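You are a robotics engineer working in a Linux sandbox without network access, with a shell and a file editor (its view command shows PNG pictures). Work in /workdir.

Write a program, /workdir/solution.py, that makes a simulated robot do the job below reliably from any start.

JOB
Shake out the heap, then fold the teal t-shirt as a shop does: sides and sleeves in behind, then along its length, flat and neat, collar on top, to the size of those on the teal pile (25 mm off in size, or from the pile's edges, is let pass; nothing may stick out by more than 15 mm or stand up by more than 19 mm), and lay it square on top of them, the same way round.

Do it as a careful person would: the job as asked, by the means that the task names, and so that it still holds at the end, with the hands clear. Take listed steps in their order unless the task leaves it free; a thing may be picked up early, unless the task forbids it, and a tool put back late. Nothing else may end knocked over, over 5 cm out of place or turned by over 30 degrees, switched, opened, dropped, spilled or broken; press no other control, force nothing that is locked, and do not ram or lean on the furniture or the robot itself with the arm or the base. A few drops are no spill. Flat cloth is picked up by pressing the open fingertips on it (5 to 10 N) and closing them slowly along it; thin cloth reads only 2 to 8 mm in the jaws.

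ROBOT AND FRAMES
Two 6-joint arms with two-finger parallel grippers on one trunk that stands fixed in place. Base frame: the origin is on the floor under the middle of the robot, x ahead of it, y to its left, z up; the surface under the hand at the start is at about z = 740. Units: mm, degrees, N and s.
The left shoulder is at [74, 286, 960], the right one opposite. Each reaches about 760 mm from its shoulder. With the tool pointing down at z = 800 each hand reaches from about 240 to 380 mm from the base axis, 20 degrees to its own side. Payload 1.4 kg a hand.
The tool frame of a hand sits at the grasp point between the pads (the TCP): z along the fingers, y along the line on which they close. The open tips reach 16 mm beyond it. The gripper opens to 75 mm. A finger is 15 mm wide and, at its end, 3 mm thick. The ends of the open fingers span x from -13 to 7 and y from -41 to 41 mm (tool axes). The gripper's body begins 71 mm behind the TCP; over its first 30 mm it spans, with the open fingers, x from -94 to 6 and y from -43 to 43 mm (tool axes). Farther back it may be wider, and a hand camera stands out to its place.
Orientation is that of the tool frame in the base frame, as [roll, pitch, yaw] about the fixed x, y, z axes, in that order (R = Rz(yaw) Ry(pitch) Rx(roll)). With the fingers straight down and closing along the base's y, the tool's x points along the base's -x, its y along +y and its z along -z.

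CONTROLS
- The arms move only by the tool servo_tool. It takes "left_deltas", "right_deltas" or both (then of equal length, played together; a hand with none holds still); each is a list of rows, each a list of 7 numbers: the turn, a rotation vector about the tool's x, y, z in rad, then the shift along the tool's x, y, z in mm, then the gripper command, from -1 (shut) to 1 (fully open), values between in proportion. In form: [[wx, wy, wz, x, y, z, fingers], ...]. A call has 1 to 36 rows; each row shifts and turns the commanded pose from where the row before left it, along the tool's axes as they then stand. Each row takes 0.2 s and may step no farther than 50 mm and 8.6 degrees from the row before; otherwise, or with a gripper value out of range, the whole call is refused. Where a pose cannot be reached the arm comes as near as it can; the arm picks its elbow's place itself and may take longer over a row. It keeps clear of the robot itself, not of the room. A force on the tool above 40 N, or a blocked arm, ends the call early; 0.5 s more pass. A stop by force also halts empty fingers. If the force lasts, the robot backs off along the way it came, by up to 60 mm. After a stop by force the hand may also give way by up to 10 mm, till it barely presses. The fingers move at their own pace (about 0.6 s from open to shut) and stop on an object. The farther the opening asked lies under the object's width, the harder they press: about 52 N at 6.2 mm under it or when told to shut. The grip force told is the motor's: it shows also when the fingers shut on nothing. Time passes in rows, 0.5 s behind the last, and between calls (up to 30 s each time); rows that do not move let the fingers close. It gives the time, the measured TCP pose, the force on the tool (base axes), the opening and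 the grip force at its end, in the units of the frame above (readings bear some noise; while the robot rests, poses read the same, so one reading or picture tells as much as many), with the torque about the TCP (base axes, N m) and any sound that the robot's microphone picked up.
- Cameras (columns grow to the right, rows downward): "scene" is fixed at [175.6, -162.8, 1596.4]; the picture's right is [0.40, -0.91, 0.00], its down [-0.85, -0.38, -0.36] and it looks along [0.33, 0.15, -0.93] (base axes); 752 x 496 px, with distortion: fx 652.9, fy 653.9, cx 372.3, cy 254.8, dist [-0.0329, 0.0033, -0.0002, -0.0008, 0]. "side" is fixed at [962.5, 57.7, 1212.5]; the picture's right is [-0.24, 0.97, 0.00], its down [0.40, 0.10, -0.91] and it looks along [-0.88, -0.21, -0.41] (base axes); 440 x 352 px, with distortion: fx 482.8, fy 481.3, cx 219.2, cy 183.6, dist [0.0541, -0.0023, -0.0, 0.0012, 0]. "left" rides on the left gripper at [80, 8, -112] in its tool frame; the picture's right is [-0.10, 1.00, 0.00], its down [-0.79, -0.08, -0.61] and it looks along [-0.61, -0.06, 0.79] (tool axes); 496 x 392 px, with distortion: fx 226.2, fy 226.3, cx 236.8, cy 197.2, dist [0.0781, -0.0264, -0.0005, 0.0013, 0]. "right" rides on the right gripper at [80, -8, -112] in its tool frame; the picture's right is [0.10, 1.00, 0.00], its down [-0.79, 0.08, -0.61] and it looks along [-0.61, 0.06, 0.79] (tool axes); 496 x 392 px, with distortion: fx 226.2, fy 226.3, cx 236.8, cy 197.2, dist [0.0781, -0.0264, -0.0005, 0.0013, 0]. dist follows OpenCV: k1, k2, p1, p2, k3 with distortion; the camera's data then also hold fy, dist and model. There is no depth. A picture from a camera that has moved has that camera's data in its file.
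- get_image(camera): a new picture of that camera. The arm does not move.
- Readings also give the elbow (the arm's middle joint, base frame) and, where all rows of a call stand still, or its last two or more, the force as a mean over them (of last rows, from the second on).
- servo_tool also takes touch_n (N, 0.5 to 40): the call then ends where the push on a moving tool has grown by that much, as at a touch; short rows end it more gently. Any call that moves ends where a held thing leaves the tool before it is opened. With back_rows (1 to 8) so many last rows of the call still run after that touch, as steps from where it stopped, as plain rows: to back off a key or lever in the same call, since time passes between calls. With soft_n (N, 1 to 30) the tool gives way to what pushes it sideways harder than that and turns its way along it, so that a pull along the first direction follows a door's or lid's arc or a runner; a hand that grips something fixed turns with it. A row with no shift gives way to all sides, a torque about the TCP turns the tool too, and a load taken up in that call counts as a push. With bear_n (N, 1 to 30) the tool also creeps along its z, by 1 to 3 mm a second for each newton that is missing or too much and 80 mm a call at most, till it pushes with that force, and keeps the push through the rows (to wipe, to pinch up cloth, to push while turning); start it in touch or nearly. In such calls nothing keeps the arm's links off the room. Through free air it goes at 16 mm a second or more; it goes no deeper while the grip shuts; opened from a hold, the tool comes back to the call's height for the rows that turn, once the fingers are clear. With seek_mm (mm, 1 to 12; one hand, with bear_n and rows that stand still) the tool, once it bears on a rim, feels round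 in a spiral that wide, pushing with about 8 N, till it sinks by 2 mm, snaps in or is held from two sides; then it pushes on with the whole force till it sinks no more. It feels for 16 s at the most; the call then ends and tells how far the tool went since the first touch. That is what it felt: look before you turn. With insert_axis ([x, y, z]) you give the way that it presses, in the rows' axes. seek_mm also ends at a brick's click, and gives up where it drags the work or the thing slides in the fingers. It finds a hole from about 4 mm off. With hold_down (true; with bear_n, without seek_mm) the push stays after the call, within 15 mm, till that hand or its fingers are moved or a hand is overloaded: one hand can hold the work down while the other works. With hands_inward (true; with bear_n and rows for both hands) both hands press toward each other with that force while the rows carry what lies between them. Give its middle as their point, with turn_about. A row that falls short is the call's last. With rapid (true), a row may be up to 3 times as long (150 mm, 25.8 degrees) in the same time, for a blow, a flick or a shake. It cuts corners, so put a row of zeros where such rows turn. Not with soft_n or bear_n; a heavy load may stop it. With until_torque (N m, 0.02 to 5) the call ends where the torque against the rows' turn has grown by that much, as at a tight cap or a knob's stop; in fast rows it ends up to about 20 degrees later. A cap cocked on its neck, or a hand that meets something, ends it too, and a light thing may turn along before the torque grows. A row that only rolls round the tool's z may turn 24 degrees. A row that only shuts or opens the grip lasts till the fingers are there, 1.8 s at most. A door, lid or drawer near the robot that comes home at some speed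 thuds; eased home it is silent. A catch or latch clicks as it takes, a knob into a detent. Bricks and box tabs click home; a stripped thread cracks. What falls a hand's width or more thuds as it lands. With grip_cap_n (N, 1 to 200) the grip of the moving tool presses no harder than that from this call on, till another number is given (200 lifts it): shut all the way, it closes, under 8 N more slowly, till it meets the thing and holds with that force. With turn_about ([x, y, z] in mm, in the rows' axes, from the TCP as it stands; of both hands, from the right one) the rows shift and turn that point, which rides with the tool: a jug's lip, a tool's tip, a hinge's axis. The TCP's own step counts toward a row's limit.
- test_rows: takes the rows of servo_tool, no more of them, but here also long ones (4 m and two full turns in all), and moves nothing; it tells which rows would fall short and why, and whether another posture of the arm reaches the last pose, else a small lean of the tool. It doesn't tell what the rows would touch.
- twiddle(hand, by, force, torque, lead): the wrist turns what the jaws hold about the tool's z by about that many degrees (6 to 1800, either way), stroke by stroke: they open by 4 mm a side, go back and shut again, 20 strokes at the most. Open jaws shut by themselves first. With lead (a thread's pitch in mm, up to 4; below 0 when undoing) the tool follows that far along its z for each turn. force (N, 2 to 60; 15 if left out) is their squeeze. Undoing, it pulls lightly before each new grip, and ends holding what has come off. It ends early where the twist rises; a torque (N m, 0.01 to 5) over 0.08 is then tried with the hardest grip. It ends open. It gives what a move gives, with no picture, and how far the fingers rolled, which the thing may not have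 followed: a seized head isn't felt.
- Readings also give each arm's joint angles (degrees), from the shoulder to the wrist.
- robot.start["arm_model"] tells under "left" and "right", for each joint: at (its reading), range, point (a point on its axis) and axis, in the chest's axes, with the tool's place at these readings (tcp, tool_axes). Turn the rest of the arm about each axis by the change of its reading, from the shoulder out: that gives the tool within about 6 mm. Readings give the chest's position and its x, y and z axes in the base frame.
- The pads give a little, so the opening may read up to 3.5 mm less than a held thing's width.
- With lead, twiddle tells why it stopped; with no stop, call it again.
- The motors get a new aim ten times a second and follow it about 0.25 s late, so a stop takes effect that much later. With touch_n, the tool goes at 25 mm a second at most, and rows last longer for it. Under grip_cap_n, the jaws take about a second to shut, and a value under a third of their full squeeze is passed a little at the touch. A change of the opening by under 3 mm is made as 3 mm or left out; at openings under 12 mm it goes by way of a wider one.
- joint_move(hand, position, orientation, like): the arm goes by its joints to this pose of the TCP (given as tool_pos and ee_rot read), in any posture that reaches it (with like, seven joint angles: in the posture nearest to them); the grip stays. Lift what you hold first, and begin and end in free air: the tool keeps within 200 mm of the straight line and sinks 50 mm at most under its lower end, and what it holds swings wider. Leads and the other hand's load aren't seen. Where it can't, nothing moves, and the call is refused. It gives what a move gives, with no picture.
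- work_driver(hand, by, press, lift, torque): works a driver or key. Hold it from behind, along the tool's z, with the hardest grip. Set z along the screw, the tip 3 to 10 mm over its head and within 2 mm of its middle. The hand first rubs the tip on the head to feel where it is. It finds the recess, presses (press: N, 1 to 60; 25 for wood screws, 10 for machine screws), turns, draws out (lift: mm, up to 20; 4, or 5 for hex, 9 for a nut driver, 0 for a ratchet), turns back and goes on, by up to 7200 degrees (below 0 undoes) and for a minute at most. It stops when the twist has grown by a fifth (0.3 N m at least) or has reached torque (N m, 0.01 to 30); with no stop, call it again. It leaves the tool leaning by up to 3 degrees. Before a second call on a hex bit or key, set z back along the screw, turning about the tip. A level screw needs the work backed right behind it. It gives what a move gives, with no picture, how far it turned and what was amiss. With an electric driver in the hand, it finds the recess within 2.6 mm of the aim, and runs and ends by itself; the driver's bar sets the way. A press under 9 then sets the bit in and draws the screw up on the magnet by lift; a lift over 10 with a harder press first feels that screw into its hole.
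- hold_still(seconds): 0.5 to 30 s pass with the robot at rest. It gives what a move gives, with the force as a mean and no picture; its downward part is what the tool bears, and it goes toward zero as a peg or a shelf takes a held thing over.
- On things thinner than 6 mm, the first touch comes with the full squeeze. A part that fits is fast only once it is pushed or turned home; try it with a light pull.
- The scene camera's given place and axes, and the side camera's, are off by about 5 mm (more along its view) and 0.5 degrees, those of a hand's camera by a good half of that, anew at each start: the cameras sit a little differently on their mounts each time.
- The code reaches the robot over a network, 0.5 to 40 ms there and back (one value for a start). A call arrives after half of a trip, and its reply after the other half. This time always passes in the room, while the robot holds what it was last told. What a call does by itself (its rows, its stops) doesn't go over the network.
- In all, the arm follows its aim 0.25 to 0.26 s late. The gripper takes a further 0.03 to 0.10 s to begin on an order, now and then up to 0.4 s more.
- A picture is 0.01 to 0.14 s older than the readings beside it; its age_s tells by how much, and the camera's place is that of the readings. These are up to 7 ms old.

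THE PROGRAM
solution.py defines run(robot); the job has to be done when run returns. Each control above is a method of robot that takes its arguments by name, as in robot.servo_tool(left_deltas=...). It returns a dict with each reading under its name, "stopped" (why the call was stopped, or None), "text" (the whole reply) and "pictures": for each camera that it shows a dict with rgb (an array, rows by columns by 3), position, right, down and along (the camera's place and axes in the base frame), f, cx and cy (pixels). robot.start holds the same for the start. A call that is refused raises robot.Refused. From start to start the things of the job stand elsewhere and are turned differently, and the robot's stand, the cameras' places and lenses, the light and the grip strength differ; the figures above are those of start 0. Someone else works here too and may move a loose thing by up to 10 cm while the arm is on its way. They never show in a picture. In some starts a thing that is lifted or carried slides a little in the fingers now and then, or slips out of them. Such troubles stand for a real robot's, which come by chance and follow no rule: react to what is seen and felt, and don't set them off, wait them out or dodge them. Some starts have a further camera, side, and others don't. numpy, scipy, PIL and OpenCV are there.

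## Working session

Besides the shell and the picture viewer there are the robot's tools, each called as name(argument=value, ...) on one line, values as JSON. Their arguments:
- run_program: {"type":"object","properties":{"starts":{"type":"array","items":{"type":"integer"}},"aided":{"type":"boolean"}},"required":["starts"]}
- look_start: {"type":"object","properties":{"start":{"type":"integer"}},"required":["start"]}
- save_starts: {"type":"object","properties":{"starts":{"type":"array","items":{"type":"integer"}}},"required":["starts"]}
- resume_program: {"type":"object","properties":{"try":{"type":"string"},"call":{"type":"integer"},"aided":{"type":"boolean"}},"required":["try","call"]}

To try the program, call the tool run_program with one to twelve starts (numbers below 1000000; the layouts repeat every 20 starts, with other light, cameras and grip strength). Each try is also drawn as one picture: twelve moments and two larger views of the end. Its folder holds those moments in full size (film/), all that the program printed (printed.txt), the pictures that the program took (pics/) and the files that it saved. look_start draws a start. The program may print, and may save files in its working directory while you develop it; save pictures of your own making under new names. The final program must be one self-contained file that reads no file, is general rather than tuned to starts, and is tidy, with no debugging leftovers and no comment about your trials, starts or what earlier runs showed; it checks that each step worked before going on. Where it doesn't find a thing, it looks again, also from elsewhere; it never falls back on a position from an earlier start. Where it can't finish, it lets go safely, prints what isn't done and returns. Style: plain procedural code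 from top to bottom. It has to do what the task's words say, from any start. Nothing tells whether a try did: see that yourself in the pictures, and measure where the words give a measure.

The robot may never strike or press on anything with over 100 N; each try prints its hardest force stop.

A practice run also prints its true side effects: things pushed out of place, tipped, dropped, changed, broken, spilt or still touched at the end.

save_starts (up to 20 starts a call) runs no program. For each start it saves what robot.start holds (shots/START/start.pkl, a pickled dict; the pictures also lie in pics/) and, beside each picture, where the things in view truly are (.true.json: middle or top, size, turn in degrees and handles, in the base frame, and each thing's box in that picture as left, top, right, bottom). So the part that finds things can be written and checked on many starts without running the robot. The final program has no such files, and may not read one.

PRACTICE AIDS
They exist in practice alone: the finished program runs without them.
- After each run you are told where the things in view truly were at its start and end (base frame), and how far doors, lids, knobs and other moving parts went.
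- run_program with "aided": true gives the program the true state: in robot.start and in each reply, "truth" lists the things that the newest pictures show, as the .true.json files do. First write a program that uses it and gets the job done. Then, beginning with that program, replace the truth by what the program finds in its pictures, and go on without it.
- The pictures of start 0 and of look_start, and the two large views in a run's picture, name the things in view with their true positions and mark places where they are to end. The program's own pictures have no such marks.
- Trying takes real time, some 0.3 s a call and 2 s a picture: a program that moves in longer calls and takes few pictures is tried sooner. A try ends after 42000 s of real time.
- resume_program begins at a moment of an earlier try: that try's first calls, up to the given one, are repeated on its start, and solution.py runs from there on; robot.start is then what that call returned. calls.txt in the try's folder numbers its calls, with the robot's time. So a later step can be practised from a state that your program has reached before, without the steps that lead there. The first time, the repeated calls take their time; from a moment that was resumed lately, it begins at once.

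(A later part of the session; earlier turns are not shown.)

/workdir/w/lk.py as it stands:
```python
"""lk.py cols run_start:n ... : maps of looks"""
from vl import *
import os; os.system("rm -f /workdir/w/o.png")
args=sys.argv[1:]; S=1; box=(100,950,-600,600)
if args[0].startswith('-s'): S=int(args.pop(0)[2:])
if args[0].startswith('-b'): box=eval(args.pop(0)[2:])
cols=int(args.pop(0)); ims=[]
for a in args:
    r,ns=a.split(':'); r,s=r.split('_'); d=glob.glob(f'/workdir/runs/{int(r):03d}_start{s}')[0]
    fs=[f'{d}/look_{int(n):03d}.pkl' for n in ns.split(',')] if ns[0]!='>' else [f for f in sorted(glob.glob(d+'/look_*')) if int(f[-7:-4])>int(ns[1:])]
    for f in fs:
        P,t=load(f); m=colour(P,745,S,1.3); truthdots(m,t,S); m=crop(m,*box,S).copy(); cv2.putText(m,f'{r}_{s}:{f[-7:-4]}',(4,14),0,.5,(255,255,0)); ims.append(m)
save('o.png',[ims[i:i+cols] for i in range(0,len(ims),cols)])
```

```bash
cd /workdir; head -c 29000 w/parts/d_shirt.py
```

```text
from c_hands import *
# ---------------------------------------------------------------- finding the shirt

# The shirt's own frame starts in the middle of its hem; x runs across it, and the collar lies towards -y.
HALF_OUTLINE = -np.array([(231, 0), (238, 395), (283, 377), (357, 482), (323, 532), (213, 607),
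                          (93, 657), (78, 673), (50, 658), (20, 652)], float)
OUTLINE = np.vstack([HALF_OUTLINE, HALF_OUTLINE[::-1] * (-1, 1), HALF_OUTLINE[:1]])
FOLD = 139.0   # from the middle to a side fold
SHOULDER, NECK, COLLAR = -637.0, -652.0, -673.0   # where the shirt ends: at a side fold, in the middle, and at most


def largest_patch(field):
    labels, count = ndimage.label(ndimage.binary_opening(field > 0.5, iterations=2))
    sizes = np.bincount(labels.ravel())[1:]
    if not count or sizes.max() * CELL ** 2 < 1500:
        raise Trouble("the shirt is not in sight")
    return ndimage.binary_fill_holes(ndimage.binary_dilation(labels == 1 + sizes.argmax(), iterations=3, mask=field > 0.5))


def cloth_on_table(pictures, z=TABLE_Z + 3):
    """A map that is 1 on the shirt, 0 on the bare table and nan where neither is seen; and the shirt's cells."""
    field = chart(pictures, "cloth", z, past_pile=True)
    shirt = largest_patch(field)
    return np.where(shirt, np.fmax(field, ndimage.binary_erosion(shirt, iterations=2)), field), shirt


def heap_on_table():
    """The cells that the shirt covers in every view, so that its height adds nothing to its outline."""
    pictures = look()
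    views = [in_picture(picture, "cloth", MAP_XY, TABLE_Z + 6) for picture in pictures]
    views.append(np.where(np.abs(MAP_XY[..., 1] + 40) < 240,
                          in_picture(take_picture("scene"), "cloth", MAP_XY, TABLE_Z + 6), np.nan))
    return largest_patch(np.where(inside(MAP_XY, world["board"], BOARD_SIZE, -10), 0, np.fmin.reduce(views)))


def outermost_tip(shirt, origin):
    """The shirt's tip that is farthest from origin: where to pinch it, and the way that it points."""
    points = MAP_XY[shirt]
    tip = points[np.linalg.norm(points - origin, axis=1).argmax()]
    direction = bearing(tip - points[np.linalg.norm(points - tip, axis=1) < 60].mean(0))
    tip = points[np.linalg.norm(points - tip, axis=1) < 25].mean(0)
    return tip, direction


def piece(wanted):
    points, normals = beads(OUTLINE, 8)
    keep = wanted(*points.T)
    return points[keep], normals[keep]


# Pieces of the outline on the side that is nearer to the robot.
HEM_PIECE = piece(lambda x, y: (x < 20) & (y > -220))
SHOULDER_PIECE = piece(lambda x, y: (x < 85) & (y < -590))
TOP_PIECE = piece(lambda x, y: (x < 90) & (y < -300))
# The two ends of the shirt once its sides are folded in.
CHEST_END = tuple(map(np.vstack, zip(piece(lambda x, y: (np.abs(x) < FOLD) & (y < -600)),
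                                     beads(np.array([(-FOLD, -450), (-FOLD, SHOULDER)]), 8),
                                     beads(np.array([(FOLD, SHOULDER), (FOLD, -450)]), 8))))
HEM_END = beads(np.array([(FOLD, -170), (FOLD, 0), (-FOLD, 0), (-FOLD, -170)]), 8)
PAST_HEM = 68.0   # how far beyond the hem the shoulders are laid


def fit(field, outline, pose, tolerance=5):
    """Settles a piece of the outline on the map; gives its pose and the share of it that fits."""
    pose, off = settle(field, *outline, pose)
    return pose, np.mean(np.abs(off) < tolerance)


def search(field, outline, turns, tolerance=5):
    poses = best_poses(slopes_of(field, tolerance + 1), *outline, turns)
    return max((fit(field, outline, pose, tolerance) for pose in poses[:5]), key=lambda found: found[1])


def edge_at(field, pose, start, end, reach=45):
    """How far the cloth's edge lies outside of a line in the frame of pose; outside is on the line's right."""
    points, normals = beads(np.array([start, end], float), 8)
    off = edge_offsets(lambda p: on_map(field, p), placed(points, pose), turned(normals, pose[2]), reach, 0.3)
    if np.isfinite(off).mean() < 0.3:
        raise Trouble("an edge of the shirt is not where it should be")
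    return np.nanmedian(off)


def shows_print(pictures, pose):
    chest = placed(np.mgrid[-70:71:5, -530:-420:5].reshape(2, -1).T, pose)
    share = np.mean(on_map(chart(pictures, "teal", TABLE_Z + 3), chest) < 0.4)
    print("print", share)
    return share > 0.08


# ---------------------------------------------------------------- room on the table

def on_table(points, margin):
    return inside(points, world["table"], TABLE_SIZE, margin).all()


def choose_bed():
    """Where the shirt is to lie once its sides are folded: collar to the right, on the table and in reach."""
    return np.array([445.0, max(y for y in range(100, 291, 5) if y == 100 or on_table((790, y), 0)), 0.0])


def board_places(side, turn):
    """Places on the table to which the board can be pushed from where it belongs, the nearest first."""
    for distance in range(0, 520, 10):
        for slant in sorted(np.linspace(-0.9, 0.9, 9) * SLANT, key=abs):
            pose = np.array([*placed(distance * np.array([slant, side]), world["home"]), turn])
            if on_table(placed(rectangle(*BOARD_SIZE), pose), -70):
                yield pose


def make_room():
    """Slides the board to the right till it is clear of the bed, but still in reach."""
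    def effort(pose):
        return reach("right", placed((0, -BOARD_SIZE[1] / 2), pose)).clip(570) + 0.3 * np.linalg.norm(pose - world["home"])

    def room(pose):
        return COLLAR - local(placed(rectangle(*BOARD_SIZE), pose), world["bed"])[:, 1].max()

    goal = min((pose for pose in board_places(-1, world["bed"][2]) if room(pose) > 42), key=effort)
    print("room", goal, reach("right", placed((0, -BOARD_SIZE[1] / 2), goal)))
    move_board(goal, lambda pose: room(pose) > 25)


# ---------------------------------------------------------------- from a heap to a flat shirt

def across(direction, hand, spot):
    """The heading at which the jaws shut along a direction."""
    outward = bearing(spot - shoulder(hand)[:2]) / 2
    return outward + wrap(2 * (direction + 90 - outward)) / 2


def pinch_tip(hand, shirt, origin):
    spot, direction = outermost_tip(shirt, origin)
    pinch({hand: spot}, {hand: across(direction, hand, spot)})


def raised(hand, height):
    return at_height(tip_of(hand), max(tip_of(hand)[2], TABLE_Z + height))


def hold_up(middle, length, height, roll=0):
    """Raises the cloth between the hands, level and taut; gives its length."""
    carry({hand: [raised(hand, 90), (450, middle + SIDE[hand] * length / 2, TABLE_Z + height)] for hand in HANDS},
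          dict.fromkeys(HANDS, 0), 60, 0.3, roll=roll)
    return pull_taut()


def take_heap():
    """Takes the shirt by its outermost tip, with the right hand if that reaches it."""
    shirt = heap_on_table()
    middle = MAP_XY[shirt].mean(0)
    shirt &= np.minimum(reach("left", MAP_XY), reach("right", MAP_XY)) < 680
    shirt &= inside(MAP_XY, world["table"], TABLE_SIZE, 15) & (MAP_XY[..., 0] > 250)
    spot, _ = outermost_tip(shirt, middle)
    pinch_tip("right" if reach("right", spot) < max(650, reach("left", spot)) else "left", shirt, middle)


def hand_over():
    """The left hand trails the shirt to the right, where the right hand takes the same tip."""
    retire(["right"])
    carry({"left": [raised("left", 160), (420, 170, 1400), (420, 140, 1100), (420, -150, TABLE_Z + 50),
                    (420, -200, TABLE_Z + 15)]}, {"left": -45}, 60, 0.1)
    let_go(["left"])
    retire(["left"])
    pinch_tip("right", heap_on_table(), (420, 370))


def shake_out(middle):
    """Shakes the shirt from the right hand, and takes the trailing corner with the left; gives their distance."""
    for z in (1440, 1180):
        retire(["left"])
        carry({"right": [raised("right", 160), (400, -10, 1300), (360, 10, 1500)]}, {"right": 45}, 60, 0.1)
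        shake(["right"], (-60, -110, 0))
        carry({"right": [(380, -70, z), (410, -300, z - 15), (430, -450, z - 190)]}, {"right": -10}, 45, 0.1)
        trail = np.where(MAP_XY[..., 1] > -280, chart(peek("left", (405, -40)), "cloth", TABLE_Z + 3), 0)
        if (trail > 0.5).sum() * CELL ** 2 > 3000:
            pinch_tip("left", largest_patch(trail), (430, -640))
            return hold_up(middle, min(gap(), 630), 550)
    raise Trouble("the shirt does not hang down from the hand")


def lay_away(middle, length, start, far, height):
    """Draws the shirt between the hands away over the table, so that what hangs down lies flat.

    It starts so high that the lowest tip is under way when it lands, and is not folded under."""
    def first_in_reach(choices, z):
        x = next((x for x in choices if all(awkwardness(hand, np.array([x, lanes[hand], TABLE_Z + z]), 0, 0.3, rolls[hand]) < 8
                                            for hand in HANDS)), choices[-1])
        print("lay", x, z, length)
        return x, TABLE_Z + z

    lanes = {hand: middle + SIDE[hand] * (length + 16) / 2 for hand in HANDS}
    end = np.array(first_in_reach(range(far, 700, -5), height))
    for way in ([first_in_reach(range(270, 450, 10), start)], [end + (-30, 90), end]):
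        carry({hand: [(x, lanes[hand], z) for x, z in way] for hand in HANDS}, dict.fromkeys(HANDS, 0), 40, 0.3)
        devrun.snap()


def take_one_side():
    """Regrips till the hands hold a shoulder and the hem's corner on the same side."""
    middle = max(y for y in range(-200, 31, 5) if on_table((740, y + 375), 0))
    for attempt in range(10):
        if "right" not in holding:
            hand_over()
        length = shake_out(middle)
        print("diagonal", length)
        if length < 735:   # not yet a sleeve and the opposite corner
            let_go(["left" if length > 600 and attempt % 3 < 2 else "right"])
            continue
        shake(HANDS, (-130, 0, 0))
        lay_away(middle, length, 490, 740, 75)
        let_go(["right"])
        pose, share = search(cloth_on_table(peek("right", (400, middle - 90)))[0], TOP_PIECE, range(-63, -26, 3), 14)
        print("sleeve", pose, share)
        if share > 0.55:
            pinch({"right": placed((-208, -598), pose)}, {"right": pose[2]})
            return
    raise Trouble("the shirt would not open")


# ---------------------------------------------------------------- folding

def spread_out():
    """Lays the shirt out by a shoulder and a corner of the hem; the hands roll to take the twist out of it."""
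    middle = world["bed"][1] - 305
    length = hold_up(middle, 530, 630, 85)
    print("side", length)
    shake(HANDS, (-130, 0, 0))
    length = pull_taut()
    print("side", length)
    lay_away(middle, length, 620, 820, 100)
    let_go(HANDS)
    retire(HANDS)


def outermost(shirt, pose, way, low, high):
    """The shirt's last point in one direction, within a box; all in the frame of pose."""
    points = local(MAP_XY[shirt], pose)
    points = points[((points > low) & (points < high)).all(1)]
    if not len(points):
        raise Trouble("the shirt does not lie spread out")
    return points[points @ way > (points @ way).max() - 4].mean(0)


def turn_over(spots, turn):
    """Lifts the shirt by the near fold line, so that this side drops behind it, and lays it down the other way up."""
    pinch(spots, {hand: turn - 90 * SIDE[hand] for hand in HANDS}, 0.1, 2, 25)
    middle = world["bed"][1] + SHOULDER / 2
    lay_away(middle, hold_up(middle, gap(), 560, -65), 545, 795, 45)
    let_go(HANDS)
    retire(HANDS)


def fold_second_side(field, hem, top, cuff):
    """Turns the near side and its sleeve over like a page, about a line that is parallel to the first fold."""
    far = [placed((FOLD + edge_at(field, frame, (FOLD, y - 60), (FOLD, y + 60), 60), y), frame)
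           for frame, y in ((hem, -100), (top, -500))]
    strip = moved(np.array([*far[0], bearing(far[0] - far[1]) - 90]), (-FOLD - 9, 100))   # the fold's height hides 9 mm
    print("strip", strip, local(far[0], hem), local(far[1], top))
    pinch({"left": placed((-232, -16), hem), "right": placed(cuff + (10, -20), top)}, {"left": hem[2] - 90, "right": top[2] + 100}, 0.1)
    world["strip"] = moved(strip, (min(0, 660 - placed((0, -500), strip)[0]), 0))
    arcs = {}
    for hand in HANDS:
        radius, y = local(tip_of(hand, read=True)[:2], strip) + (FOLD, 4 * SIDE[hand])
        arcs[hand] = [at_height(placed((radius * unit(angle)[0] - FOLD, y), world["strip"]),
                                TABLE_Z + 8 + angle / 15 - 0.88 * radius * unit(angle)[1]) for angle in range(0, 181, 30)]
    carry({hand: arc[:1] for hand, arc in arcs.items()}, pace=20)
    carry({hand: arc[1:] for hand, arc in arcs.items()}, {"left": strip[2] - 90, "right": strip[2] + 55}, 35)
    holding.clear()
    shift(dict.fromkeys(HANDS, (0, 0, 0)), grip=0.2)
    carry({"left": [tip_of("left") + (45, 0, 0)], "right": [tip_of("right") + (25, 0, 12)]}, pace=20, firmness=0.3)
    let_go(HANDS)
    retire(HANDS)
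    look()


def fold_sides():
    """Turning the shirt over from its back onto its face folds one side in; it is turned till that has come out flat."""
    ready = False
    for _ in range(8):
        pictures = look()
        field, shirt = cloth_on_table(pictures)
        (hem, hem_share), (top, top_share) = (search(field, outline, range(-21, 22, 3)) for outline in (HEM_PIECE, SHOULDER_PIECE))
        print("inspect", hem, hem_share, top, top_share)
        if max(hem_share, top_share) < 0.7:
            raise Trouble("the shirt does not lie spread out")
        flat = hem_share > 0.85 and top_share > 0.7 and np.linalg.norm(placed((0, SHOULDER), top) - placed((0, SHOULDER), hem)) < 45
        if flat:
            spots = placed((-FOLD - 8, -14), hem), placed((-FOLD - 12, SHOULDER + 20), top)
        else:
            top = top if top_share > 0.7 else hem
            spots = [placed(outermost(shirt, top, (0, way), (-170, -900), (-125, 200)) - (0, 16 * way), top) for way in (1, -1)]
        face_up = shows_print(pictures, top)
        cuff = outermost(shirt, top, (-1, 0), (-450, -560), (0, -420))
        print("flat", flat, "cuff", cuff)
        if ready and flat and not face_up and cuff[0] < -330:
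            return fold_second_side(field, hem, top, cuff)
        turn_over(dict(zip(HANDS, spots)), top[2])
        ready = flat and face_up
    raise Trouble("the shirt would not lie flat")


def side_edges(field, pose, y):
    """Where the two side folds are, around y in the frame of pose."""
    return (-FOLD - edge_at(field, pose, (-FOLD, y + 30), (-FOLD, y - 30)),
            FOLD + edge_at(field, pose, (FOLD, y - 30), (FOLD, y + 30)))


def near_edge(y):
    """Where the table begins, at this distance to the side."""
    return next(x for x in range(100, 600) if on_table((x, y), 0))


def swing_round():
    """Draws the collar end round over the table till it points to the robot."""
    pivot = np.array([0, -200])
    goal = (max(250, near_edge(160) + 12) + pivot[1] - SHOULDER, 35, -92)
    slide({"right": (-105, -585)}, [moved(pose, -pivot) for pose in np.linspace(moved(world["strip"], pivot), goal, 10)], 60, -0.2)


def centred(field, pose, stations):
    """A pose set midway between the side folds, as they lie at two places along the shirt."""
    low, high = (placed((np.mean(side_edges(field, pose, y)), y), pose) for y in stations)
    return moved(np.array([*high, wrap(bearing(low - high) - 90)]), (0, -stations[1]))


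def find_end(field, outline, turns, stations):
    """The shirt's pose as one end of it shows it, once its sides are folded in."""
    pose, share = search(field, outline, turns, 8)
    print("end", pose, share)
    if share < 0.55:
        raise Trouble("the sides are not folded in neatly")
    return centred(field, pose, stations)


def fold_length():
    """Rolls the chest over onto the hem's half, so low that the sleeves cannot drop out.

    The arms are too short for one stroke: between strokes they press down and draw the whole shirt nearer."""
    def go(pose, *steps, wider=0):
        carry({hand: [at_height(placed((-SIDE[hand] * (lane + wider), y), pose), TABLE_Z + z) for y, z in steps] for hand in HANDS},
              {hand: pose[2] + 90 - 90 * SIDE[hand] for hand in HANDS}, 25, lean=27)
        devrun.snap(("side", "scene"))

    def middle():
        return np.mean([tip_of(hand, read=True)[:2] for hand in HANDS], axis=0)

    def stroke(pose):
        y = (pose[0] + lane * abs(unit(pose[2])[0]) - 605) / unit(pose[2])[1]
        go(pose, (local(middle(), pose)[1] + 10, 48), (y, 56))
        return y

    def draw_nearer(pose, y, x):
        go(pose, (y, -4))
        held = local(middle(), pose)
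        go(np.array([x, 10, -90]), (y, -4))
        ease_off(HANDS)
        return moved(np.array([*middle(), -90]), -held)

    field, _ = cloth_on_table(look(), TABLE_Z + 5)
    chest = find_end(field, CHEST_END, range(-111, -68, 3), (-450, -590))
    hem = find_end(field, HEM_END, range(-99, -35, 3), (-50, -230))
    lane = np.ptp(side_edges(field, chest, -590)) / 2 - 14
    ends = {hand: SHOULDER - edge_at(field, chest, (-SIDE[hand] * (lane - 6) - 8, SHOULDER), (-SIDE[hand] * (lane - 6) + 8, SHOULDER))
            for hand in HANDS}
    print("lane", lane, ends, chest, hem, np.ptp(side_edges(field, hem, -50)))
    pinch({hand: placed((-SIDE[hand] * lane, ends[hand] + 2), chest) for hand in HANDS},
          {hand: chest[2] + 90 - 90 * SIDE[hand] for hand in HANDS}, 0.2, 3, 27)
    go(chest, (SHOULDER + 25, 30), (SHOULDER + 65, 52), (SHOULDER + 170, 52))
    y = stroke(hem)
    draw_nearer(hem, y, 360 - y)
    picture = take_picture("scene")
    devrun.keep([picture])
    hem, share = search(in_picture(picture, "cloth", MAP_XY, TABLE_Z + 8), HEM_END, range(-111, -56, 3), 10)
    print("hem", hem, share, bearing(hem[:2] - middle()) - 90)
    hem[2] = bearing(hem[:2] - middle()) - 90
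    y = stroke(hem)
    hem = draw_nearer(hem, y, 580 - PAST_HEM)
    go(hem, (y - 10, 70), (PAST_HEM - 24, 120), (PAST_HEM - 8, 70), (PAST_HEM, 25))
    let_go(HANDS)
    retire(HANDS)


def find_packet(pictures):
    """The folded shirt's pose, in the middle of its crease and with x towards the collar; its size; the crease's skew."""
    field, shirt = cloth_on_table(pictures, TABLE_Z + 10)
    points = MAP_XY[shirt]
    turn = min(range(50, 131), key=lambda turn: np.ptp(turned(points, -turn), axis=0).prod())
    pose = centred(field, np.array([*points.mean(0), turn]), (110, -110))
    left, right = (170 + edge_at(field, pose, (x + 35, 170), (x - 35, 170)) for x in (75, -75))
    crease = (left + right) / 2
    size = crease - local(points, pose)[:, 1].min(), np.ptp(side_edges(field, pose, crease - 40))
    print("packet", moved(pose, (0, crease)) - (0, 0, 90), size, np.ptp(local(points, pose), axis=0), bearing((150, left - right)))
    return moved(pose, (0, crease)) - (0, 0, 90), size, bearing((150, left - right))


def scoop(packet, width):
    """Slips a finger of each hand under the folded shirt, from the sides and near the crease, and grips it there.

    Gives where each hand holds it, in its own frame, and at what height that hand felt the table."""
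    spots = {hand: placed((35, SIDE[hand] * (width / 2 + 12)), packet) for hand in HANDS}
    hover(spots, {hand: packet[2] - 60 * SIDE[hand] for hand in HANDS}, 0.2, 0.5, 63, 90, 40)
    shift(dict.fromkeys(HANDS, (0, 0, -37)), rows=3)
    grips = {hand: np.array([35, SIDE[hand] * width / 2, TABLE_Z - 16 + (measured(hand) - aim[hand][0])[2]]) for hand in HANDS}
    steer(grips, packet, [(0, 12, 17), (2, -16, 17)], pace=10)
    for hand in HANDS:   # a finger that has jammed on the table is raised a little
        grips[hand][2] += 5 * (np.linalg.norm(measured(hand) - aim[hand][0]) > 20)
    steer(grips, packet, [(2, -16, 17), (5, -44, 17)], pace=10)
    shift(dict.fromkeys(HANDS, (0, 0, 0)), grip=-1)
    holding.update(HANDS)
    for hand in HANDS:
        grips[hand][:2] = local(tip_of(hand, read=True)[:2], packet) + (-6, 14 * SIDE[hand])
    print("grips", grips)
    return grips


def steer(grips, pose, steps, pace=25, heading=60, lean=63):
    """Moves the hands to their grips on a folded shirt at this pose, and by steps ahead, outward and up from there."""
    paths = {hand: [grips[hand] + np.multiply(step, (1, SIDE[hand], 1)) for step in steps] for hand in HANDS}
    carry({hand: [at_height(placed(point[:2], pose), point[2]) for point in path] for hand, path in paths.items()},
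          {hand: pose[2] - heading * SIDE[hand] for hand in HANDS}, pace, 0.5, lean=lean, roll=90)
    devrun.snap(("side", "scene"))


def release(grips, pose, height, heading=60, lean=63):
    """Opens the hands and draws the lower fingers out from under the folded shirt."""
    holding.clear()
    shift(dict.fromkeys(HANDS, (0, 0, 0)), grip=-0.2)
    steer(grips, pose, [(-8, 55, height + 8), (-8, 70, height + 60)], 20, heading, lean)
    steer(grips, np.array([380, pose[1], 0]), [(0, 90, 280)], 60, heading, 30)
    retire(HANDS)


def push_away():
    """Slides the folded shirt to the back of the table, so that the board fits in before it."""
    packet, (_, width), world["skew"] = find_packet(look())
    grips = scoop(packet, width)
    goal = np.array([min(625, near_edge(0) + TABLE_SIZE[0] - 360), 0, 0])
    steer(grips, moved(goal, (packet[0] - goal[0], 0)), [(0, 0, 6)], 12)
    steer(grips, goal, [(0, 0, 6)])
    release(grips, goal, 0)


def bring_board():
    pictures = look()
    find_board(pictures)
    goal = moved(find_packet(pictures)[0] * (1, 1, 0), (-BOARD_SIZE[0] / 2 - 20, -4))
    move_board(goal, lambda pose: abs(local(goal[:2], pose)[1]) < 15)


def stack():
    """Draws the folded shirt up onto the pile, crease first."""
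    pictures = look()
    find_board(pictures)
    packet, (_, width), skew = find_packet(pictures)
    packet[2] += skew - world["skew"]   # any bend that the push has left comes out when it is drawn
    end = moved(world["board"], (-PILE_SIZE[0] / 2 - 6, 4)) + (0, 0, 1)
    grips = scoop(packet, width)
    steer(grips, packet, [(0, 0, 40), (-10, 2, 85)], 20)
    steer(grips, end, [(330, 2, 85), (170, 2, 75)])
    steer(grips, end, [(0, 2, 75), (0, 2, 62)], 25, 70, 30)
    release(grips, end, 56, 70, 30)


def put_board_back():
    home = world["home"]
    move_board(home, lambda pose: abs(local(home[:2], pose)[1]) < 15)
```

```bash
cd /workdir; tail -c +29001 w/parts/d_shirt.py; cat w/mk.py; cat w/devrun.py 2>/dev/null || find . -name devrun.py
```

```text
"""mk.py try call 'code' | - : driver that resumes (and runs the whole job when begun at a start)"""
import sys,glob,textwrap
t,n,code=sys.argv[1:4]
if code=='-': code=sys.stdin.read()
st=max((f for f in glob.glob(f'/workdir/runs/{t}/st/*.pkl') if int(f.split('/')[-1][:-4])<=int(n)),key=lambda f:int(f.split('/')[-1][:-4]))
open('/workdir/solution.py','w').write(f'''import sys; sys.path.insert(0,'/workdir/w')
import devrun; from devrun import mark, snap
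from d_shirt import *
import d_shirt as d, traceback
def scan1(): devrun.scan((430,10))
def scan2(): devrun.scan(world['board'][:2]+(30,0),base=787); snap(('scene',)); devrun.judge()
ALL=[make_room, take_heap, take_one_side, spread_out, fold_sides, swing_round, fold_length, scan1, push_away, bring_board, stack, scan2, put_board_back]
def steps(*fs):
    for f in fs: f(); mark(f.__name__)
def rest(f): steps(*ALL[ALL.index(f):])
def run(r):
    try:
        if r.start['time_s']<0.5:
            devrun.begin(r); find_bearings(); world['home']=world['board']; world['bed']=choose_bed(); print(world['bed']); mark('cal')
            return steps(*ALL)
        R=devrun.begin(r,'{st}'); R.n={n}
{textwrap.indent(code,' '*8)}
    except Exception: traceback.print_exc(file=sys.stdout)
''')
import sys,os,pickle,time,traceback,glob
sys.path.insert(0,'/workdir/w'); sys.path.insert(0,'/workdir/w/parts')
import numpy as np, devlog, importlib
import a_motion as c
np.set_printoptions(precision=1,suppress=True,linewidth=200,legacy='1.25')
MODS=[importlib.import_module(os.path.basename(f)[:-3]) for f in sorted(glob.glob('/workdir/w/parts/?_*.py'))]
def setall(name,v):
    for m in MODS:
        if hasattr(m,name): setattr(m,name,v)
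from b_see import *
KEEP=('rgb','position','right','down','along','f','fy','cx','cy','dist','camera','joints')
R=None
def begin(r,resume=None):
    global R
    MODS[2].devrun=MODS[3].devrun=sys.modules[__name__]; devlog.quiet(); R=devlog.Tap(r,c); setall('robot',R); readings.update(r.start)
    os.makedirs('st',exist_ok=True); R.hook=lambda:dump(f'st/{R.n}.pkl')
    look0=MODS[1].look
    def look(*a,**k):
        P=look0(*a,**k)
        pickle.dump(([{k:p[k] for k in KEEP} for p in P],dict(world),dict(errors),dict(R.truth)),open(f'look_{R.n:03d}.pkl','wb'))
        print('LOOK',R.n); R.T(); return P
    setall('look',look)
    peek0=MODS[2].peek
    def peek(*a,**k):
        P=peek0(*a,**k)
        pickle.dump(([{k:p[k] for k in KEEP} for p in P],dict(world),dict(errors),dict(R.truth)),open(f'look_{R.n:03d}.pkl','wb'))
        print('PEEK',R.n); R.T(); return P
    setall('peek',peek)
    cal0=MODS[1].calibrate
    def calibrate(high,low):
        pickle.dump(([{k:p[k] for k in KEEP} for p in high],[{k:p[k] for k in KEEP} for p in low],dict(R.truth)),open('cal.pkl','wb')); cal0(high,low)
        b=R.truth.get('shirt board'); print('CAL',world,errors,b and world['board']-[*b['centre'][:2],b['yaw']+90])
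    setall('calibrate',calibrate)
    if resume:
        S=pickle.load(open(resume,'rb')); aim.update(S['aim']); world.update(S['world']); errors.update(S['errors']); holding.update(S['holding']); rolls.update(S.get('rolls',{})); R.n=S['n']; R.truth.update(S['truth']); readings.update(S['readings'])
        return R
    for h in HANDS: aim[h]=[None,None,1.0]; adopt_measured(h)
    sweep({h:[joints_for(h,at_height(aim[h][0],max(aim[h][0][2],1000)),aim[h][1]),REST[h]] for h in HANDS},grip=-1)
    return R
def mark(tag):
    print('MARK',tag,R.n,time.strftime('%H:%M:%S')); R.T(); b=R.truth.get('shirt board')
    if b: print('    board',b['centre'],b['yaw']+90,world.get('board'))
    dump(f'st/{R.n}.pkl'); sys.stdout.flush()
def dump(f):
    pickle.dump(dict(aim=aim,world=world,errors=errors,holding=holding,rolls=rolls,n=R.n,truth=R.truth,readings={k:v for k,v in readings.items() if k not in('pictures','truth')}),open(f,'wb'))
def snap(cams=('side',)):
    for cam in cams:
        try: cv2.imwrite(f'snap_{R.n+1:03d}_{cam}.png',R.get_image(camera=cam)['pictures'][cam]['rgb'][...,::-1])
        except R.Refused: pass
def keep(P):
    pickle.dump(([{k:p[k] for k in KEEP} for p in P],dict(world),dict(errors),dict(R.truth)),open(f'look_{R.n:03d}.pkl','wb')); print('PEEK',R.n); R.T()
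def scan(c,hand='left',base=740,xs=(-110,0,110),ys=(-70,70)):
    ch=MODS[2]; P=[]
    for i,y in enumerate(ys):
        for x in xs[::1-2*(i%2)]:
            j,cost=ch.options(hand,np.array([c[0]+x+30,c[1]+y,base+150.]),0,3,lean=-20)
            sweep({hand:[j[np.unravel_index(cost.argmin(),cost.shape)]]},grip=-1,rest=1); P.append(take_picture(hand))
    ch.retire([hand]); keep(P)
def judge():
    t,p=R.truth.get('teal t-shirt'),R.truth.get('pile')
    pose=np.array([*p['centre'][:2],p['yaw']+90]); f=lambda q:np.r_[local(q[:2],pose),q[2]-787].round().astype(int).tolist()
    print('JUDGE corners',[f(q) for q in t['corners']],'neck',f(t['neck']),'middle',f(t['centre']),'top',t['top_z']-787,'own',[f(q) for q in t['own_corners']],'pile in board',local(pose[:2],world['board']),pose[2]-world['board'][2])
```

```bash
cd /workdir; cat w/pinches.py; python3 w/pinches.py 20 | tail -80; cat w/sl.sh w/ms.sh; cat w/devlog.py; nproc
```

```text
import glob,re,sys
for f in sorted(glob.glob('/workdir/runs/*/log.txt')):
    if int(f.split('/')[3][:3])<int(sys.argv[1]): continue
    last={}; t0=0; out=[]
    for l in open(f):
        m=re.match(r'#(\d+) (?:\d+r )?([\d.]+)s',l)
        if not m: continue
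        t=float(m[2])
        for h,x,y,z,e,F,w in re.findall(r'\|([lr]) (-?\d+),(-?\d+),(-?\d+) e(\S+) F(\S+) w([\d.]+)',l):
            w=float(w)
            if h in last and last[h][0]>25 and w<12 and int(z)<790: out.append(f"{h}#{m[1]}({x},{y}) o{last[h][0]:.0f} F{last[h][1].split(',')[2]}/{F.split(',')[2]} {t-t0:.0f}s w{w}")
            last[h]=(w,F)
        t0=t
    if out: print(f.split('/')[3].replace('start',''),'; '.join(out))
020_32 r#105(339,-226) o52 F13/12 1s w2.9
021_32 l#116(528,390) o52 F7/6 1s w2.9; r#116(527,-236) o53 F6/4 1s w3.5
022_32 l#116(506,398) o52 F6/8 2s w2.6; r#116(484,-239) o53 F8/7 2s w3.6
023_27 r#46(568,-231) o52 F8/7 1s w3.6; l#62(446,111) o53 F9/10 1s w3.6; r#74(426,46) o52 F9/6 6s w4.2
023_32 l#58(607,6) o53 F6/5 1s w3.5; r#70(384,5) o52 F7/6 1s w3.1; l#89(453,116) o52 F4/5 1s w2.3
024_27 r#46(569,-233) o52 F8/5 1s w3.4; l#62(427,120) o53 F7/7 1s w3.8; r#74(314,68) o52 F7/7 6s w6.2; l#92(394,-127) o52 F5/6 2s w3.6
024_32 r#58(624,22) o53 F3/4 1s w2.9; l#74(388,-49) o52 F13/11 1s w3.2
025_25 l#58(370,-86) o52 F8/6 1s w3.8; r#70(352,-56) o52 F8/8 2s w3.0; l#90(366,-156) o53 F8/6 6s w3.6; l#110(386,219) o52 F8/10 6s w8.4; r#110(420,-376) o52 F9/8 6s w3.2; l#128(546,226) o53 F7/6 6s w3.2; r#128(516,-400) o53 F6/9 6s w3.0
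025_32 l#70(617,16) o53 F8/5 2s w3.9; r#82(412,-20) o52 F7/7 2s w2.9; l#102(361,35) o52 F7/7 1s w2.9; l#123(386,374) o52 F8/7 1s w3.0; r#123(423,-252) o53 F7/7 1s w2.9
031_25 l#146(304,-145) o53 F7/7 6s w4.6; r#146(554,-122) o52 F6/6 6s w3.0
033_25 l#146(307,-145) o53 F7/8 2s w3.4; r#146(555,-122) o52 F7/7 2s w3.0
036_25 r#46(378,-60) o52 F10/9 1s w3.2; l#58(384,-111) o52 F8/7 2s w5.1; r#76(316,42) o53 F11/9 2s w3.0
036_32 r#46(626,24) o52 F4/4 1s w2.7; l#58(336,-52) o53 F8/6 6s w4.2; r#77(387,201) o52 F6/4 1s w2.0
037_25 r#46(377,-58) o52 F9/9 1s w3.0; l#58(412,-87) o52 F11/8 2s w4.0; r#80(314,-149) o52 F12/10 1s w2.9; l#102(540,228) o45 F8/8 6s w3.6; r#102(560,-379) o45 F8/6 6s w4.2; l#124(460,228) o42 F7/6 1s w2.3; r#124(331,-262) o41 F14/13 1s w2.7
037_32 r#46(621,18) o53 F5/4 1s w2.9; l#58(340,-88) o52 F7/7 2s w6.6; r#79(404,36) o52 F6/5 1s w3.2
039_25 l#124(458,230) o42 F6/7 1s w2.3; r#124(331,-260) o41 F17/11 1s w1.9
041_25 l#153(643,267) o45 F6/6 1s w2.9; r#153(407,271) o45 F6/6 1s w3.2
043_25 l#182(655,238) o75 F6/8 2s w6.8; r#182(457,246) o75 F6/4 2s w4.2
046_25 l#124(458,228) o42 F6/7 1s w2.3; r#124(332,-260) o41 F16/13 1s w2.1; l#146(582,274) o30 F5/5 1s w1.5; r#146(355,273) o30 F6/4 1s w2.1
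052_25 l#147(283,139) o49 F14/10 2s w4.2; r#147(281,-80) o49 F14/10 2s w3.6
057_25 l#148(270,132) o45 F11/7 1s w1.7; r#148(278,-96) o45 F16/12 1s w2.7
059_25 r#265(688,-136) o45 F2/2 1s w4.4
061_25 l#102(545,231) o41 F8/6 6s w3.4; r#102(560,-386) o41 F8/5 6s w3.8; l#130(462,223) o41 F7/7 1s w2.5; r#130(355,-267) o41 F8/6 1s w1.9
062_25 l#102(545,230) o41 F7/9 6s w3.4; r#102(558,-386) o41 F8/6 6s w3.4
063_25 l#102(544,230) o41 F10/8 6s w4.4; r#102(558,-386) o41 F7/6 6s w3.2; l#121(484,231) o41 F6/5 1s w2.3; r#121(359,-220) o41 F8/8 1s w2.3
064_25 l#102(545,230) o41 F8/10 6s w4.6; r#102(558,-385) o41 F7/6 6s w2.9; l#123(468,229) o41 F6/9 1s w2.3; r#123(368,-225) o41 F10/9 1s w1.7; l#154(257,123) o45 F9/7 1s w2.1; r#154(278,-120) o45 F19/12 1s w1.7; l#201(252,55) o45 F2/1 1s w3.6; r#201(344,-128) o44 F-0/-0 1s w5.9; r#275(660,-102) o45 F-0/2 1s w6.3
065_32 r#46(624,22) o53 F4/5 1s w2.7; l#66(373,88) o53 F9/8 6s w3.2; l#85(375,-174) o52 F8/8 6s w5.1; r#108(425,31) o53 F5/6 2s w3.2; l#141(591,188) o41 F9/8 6s w1.8; r#141(633,-332) o41 F5/7 6s w3.5; l#161(378,203) o41 F7/8 1s w2.3; r#161(382,-174) o41 F6/8 1s w2.2; l#192(272,152) o45 F20/20 1s w1.4; r#192(255,-82) o45 F9/10 1s w1.8
066_40 r#46(617,-250) o53 F6/6 2s w3.1; l#58(394,-182) o52 F7/6 6s w4.5; r#80(426,-146) o52 F7/6 2s w3.1; l#103(632,214) o41 F4/5 6s w2.4; r#103(593,-409) o41 F5/6 6s w3.8; l#125(492,149) o41 F11/7 6s w2.8; r#125(713,-424) o42 F3/4 6s w2.4
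066_53 r#58(396,92) o52 F6/6 1s w3.3; l#70(426,-132) o52 F5/4 1s w2.9; r#93(375,10) o53 F7/7 2s w2.9; l#116(556,226) o41 F9/6 6s w2.5; r#116(620,-388) o41 F4/7 6s w0.4; r#119(624,-390) o41 F7/7 6s w3.4; l#141(671,257) o41 F6/4 6s w3.1; r#141(654,-351) o41 F4/5 6s w2.4
cat /workdir/runs/$1*/log.txt | grep -v "^ *[~^]*$\|^    board\|^MARK" | cut -c1-170 | awk '/^    T/{if($0==last)next; last=$0} {print}'
for d in /workdir/runs/$1*; do echo "== $d"; grep -v '^#\|^    T\|^LOOK\|^PEEK\|^CAL\|^    board\|^ *[~^]*$' $d/log.txt | cut -c1-200; done
import time,sys,os,numpy as np,json
class Tap:
    """logs every call of the robot"""
    def __init__(s,robot,core):
        s.r=robot; s.core=core; s.start=robot.start; s.Refused=robot.Refused; s.n=0; s.truth={}; s.note(robot.start); s.picn=0; s.hook=None
    def note(s,r):
        for t in r.get('truth',[]) or []:
            k=t['name']
            if k.startswith('folded'): k='pile' if t['centre'][2]>768 else 'pile2'
            s.truth[k]=t
    def T(s):
        t=s.truth.get('teal t-shirt')
        if t: print('    T',[[int(v) for v in c] for c in t['own_corners']],'neck',[int(v) for v in t['neck']],'open',t['lies_open'],'top',t['top_z'])
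    def __getattr__(s,name):
        f=getattr(s.r,name)
        def call(**k):
            t0=time.time(); r=f(**k); s.note(r)
            if name!='test_rows': s.n+=1
            if 'time_s' in r and name not in('get_image','test_rows'):
                n=len(k.get('left_deltas') or k.get('right_deltas') or [])
                o=f"#{s.n} {time.time()-t0:.0f}r {r['time_s']}s {n}{'R' if k.get('rapid') else ''} {r['stopped'] or ''}"
                for h in ('left','right'):
                    if h+'_deltas' in k or name!='servo_tool':
                        p=np.array(r[h+'_tool_pos']); g=lambda v:','.join('%.0f'%x for x in v)
                        o+=f" |{h[0]} {g(p)} e{g(p-s.core.aim[h][0])} F{g(r[h+'_contact_force'])} w{r[h+'_grip_width']}"
                for l in r['text'].split('\n'):
                    if 'out of reach' in l or 'leant' in l or 'sound' in l or 'heard' in l: o+='\n   !! '+l[:250]
                print(o)
                if s.core.holding and n>1: s.T()
                sys.stdout.flush()
                if s.hook: s.hook()
            return r
        return call
def startno(): return int(os.getcwd().split('start')[-1].split('_')[0])
def quiet(): sys.stdout=open('log.txt','w')
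2
```

```bash
cd /workdir; sh w/ms.sh 066 | cut -c1-220 | head -120; python3 w/lk.py -s1 3 '66_53:>90'
```

```text
== /workdir/runs/066_start40
[445. 235.   0.]
MARK cal 22 06:02:35
room [ 329.9 -642.9    0. ] 571.660046209015
board [ 361.  -516.7  -13.8] goal [ 329.9 -642.9    0. ]
MARK make_room 34 06:03:23
MARK take_heap 46 06:04:34
diagonal 763.9305602258557
lay 740 75 763.9305602258557
lay 270 490 763.9305602258557
sleeve [975.3 138.6 -43.4] 0.9801980198019802
MARK take_one_side 80 06:13:03
side 570.6280012015842
side 583.099361047284
lay 820 100 583.099361047284
lay 270 620 583.099361047284
MARK spread_out 92 06:16:07
inspect [754.6 221.1  -4. ] 0.7288135593220338 [762.7 210.3  -4. ] 0.8666666666666667
print 0.1974921630094044
flat False cuff [-368.6 -510.5]
lay 795 45 673.7584984793026
lay 270 545 673.7584984793026
inspect [605.8 214.9  21.1] 0.7288135593220338 [769.1 215.5  -2.6] 0.6
print 0.05956112852664577
flat False cuff [-340.  -421.7]
lay 780 45 719.1260129071267
lay 270 545 719.1260129071267
inspect [656.5 242.8  10.8] 0.5254237288135594 [731.6 218.4  10.7] 0.5333333333333333
Traceback (most recent call last):
  File "solution.py", line 15, in run
    return steps(*ALL)
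  File "solution.py", line 9, in steps
    for f in fs: f(); mark(f.__name__)
  File "/workdir/w/parts/d_shirt.py", line 285, in fold_sides
    raise Trouble("the shirt does not lie spread out")
a_motion.Trouble: the shirt does not lie spread out
== /workdir/runs/066_start53
[445. 290.   0.]
MARK cal 22 06:02:30
room [ 533.4 -586.8    0. ] 651.6158911072749
board [ 574.6 -344.8   16.7] goal [ 533.4 -586.8    0. ]
board [ 520.6 -572.9    8.8] goal [ 533.4 -586.8    0. ]
MARK make_room 46 06:03:41
MARK take_heap 58 06:04:37
diagonal 780.3017602458232
lay 740 75 780.3017602458232
lay 270 490 780.3017602458232
sleeve [929.7 281.6 -44.1] 0.9108910891089109
MARK take_one_side 93 06:12:37
side 612.4965657466852
side 615.8283996625978
lay 820 100 615.8283996625978
lay 270 620 615.8283996625978
MARK spread_out 105 06:15:54
inspect [696.8 258.7   4. ] 0.8135593220338984 [710.  259.1   2. ] 0.6666666666666666
print 0.27899686520376177
flat False cuff [-366.2 -471.6]
lay 795 45 688.1551716202437
lay 270 545 688.1551716202437
inspect [594.8 263.8  22.7] 0.8305084745762712 [790.5 277.6  -1.4] 0.8222222222222222
print 0.0
flat False cuff [-356.5 -504.3]
lay 795 45 715.4831604682713
lay 270 545 715.4831604682713
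inspect [684.2  49.4  29.3] 0.5932203389830508 [1001.3  246.6  -20.5] 0.6
Traceback (most recent call last):
  File "solution.py", line 15, in run
    return steps(*ALL)
  File "solution.py", line 9, in steps
    for f in fs: f(); mark(f.__name__)
  File "/workdir/w/parts/d_shirt.py", line 285, in fold_sides
    raise Trouble("the shirt does not lie spread out")
a_motion.Trouble: the shirt does not lie spread out
```

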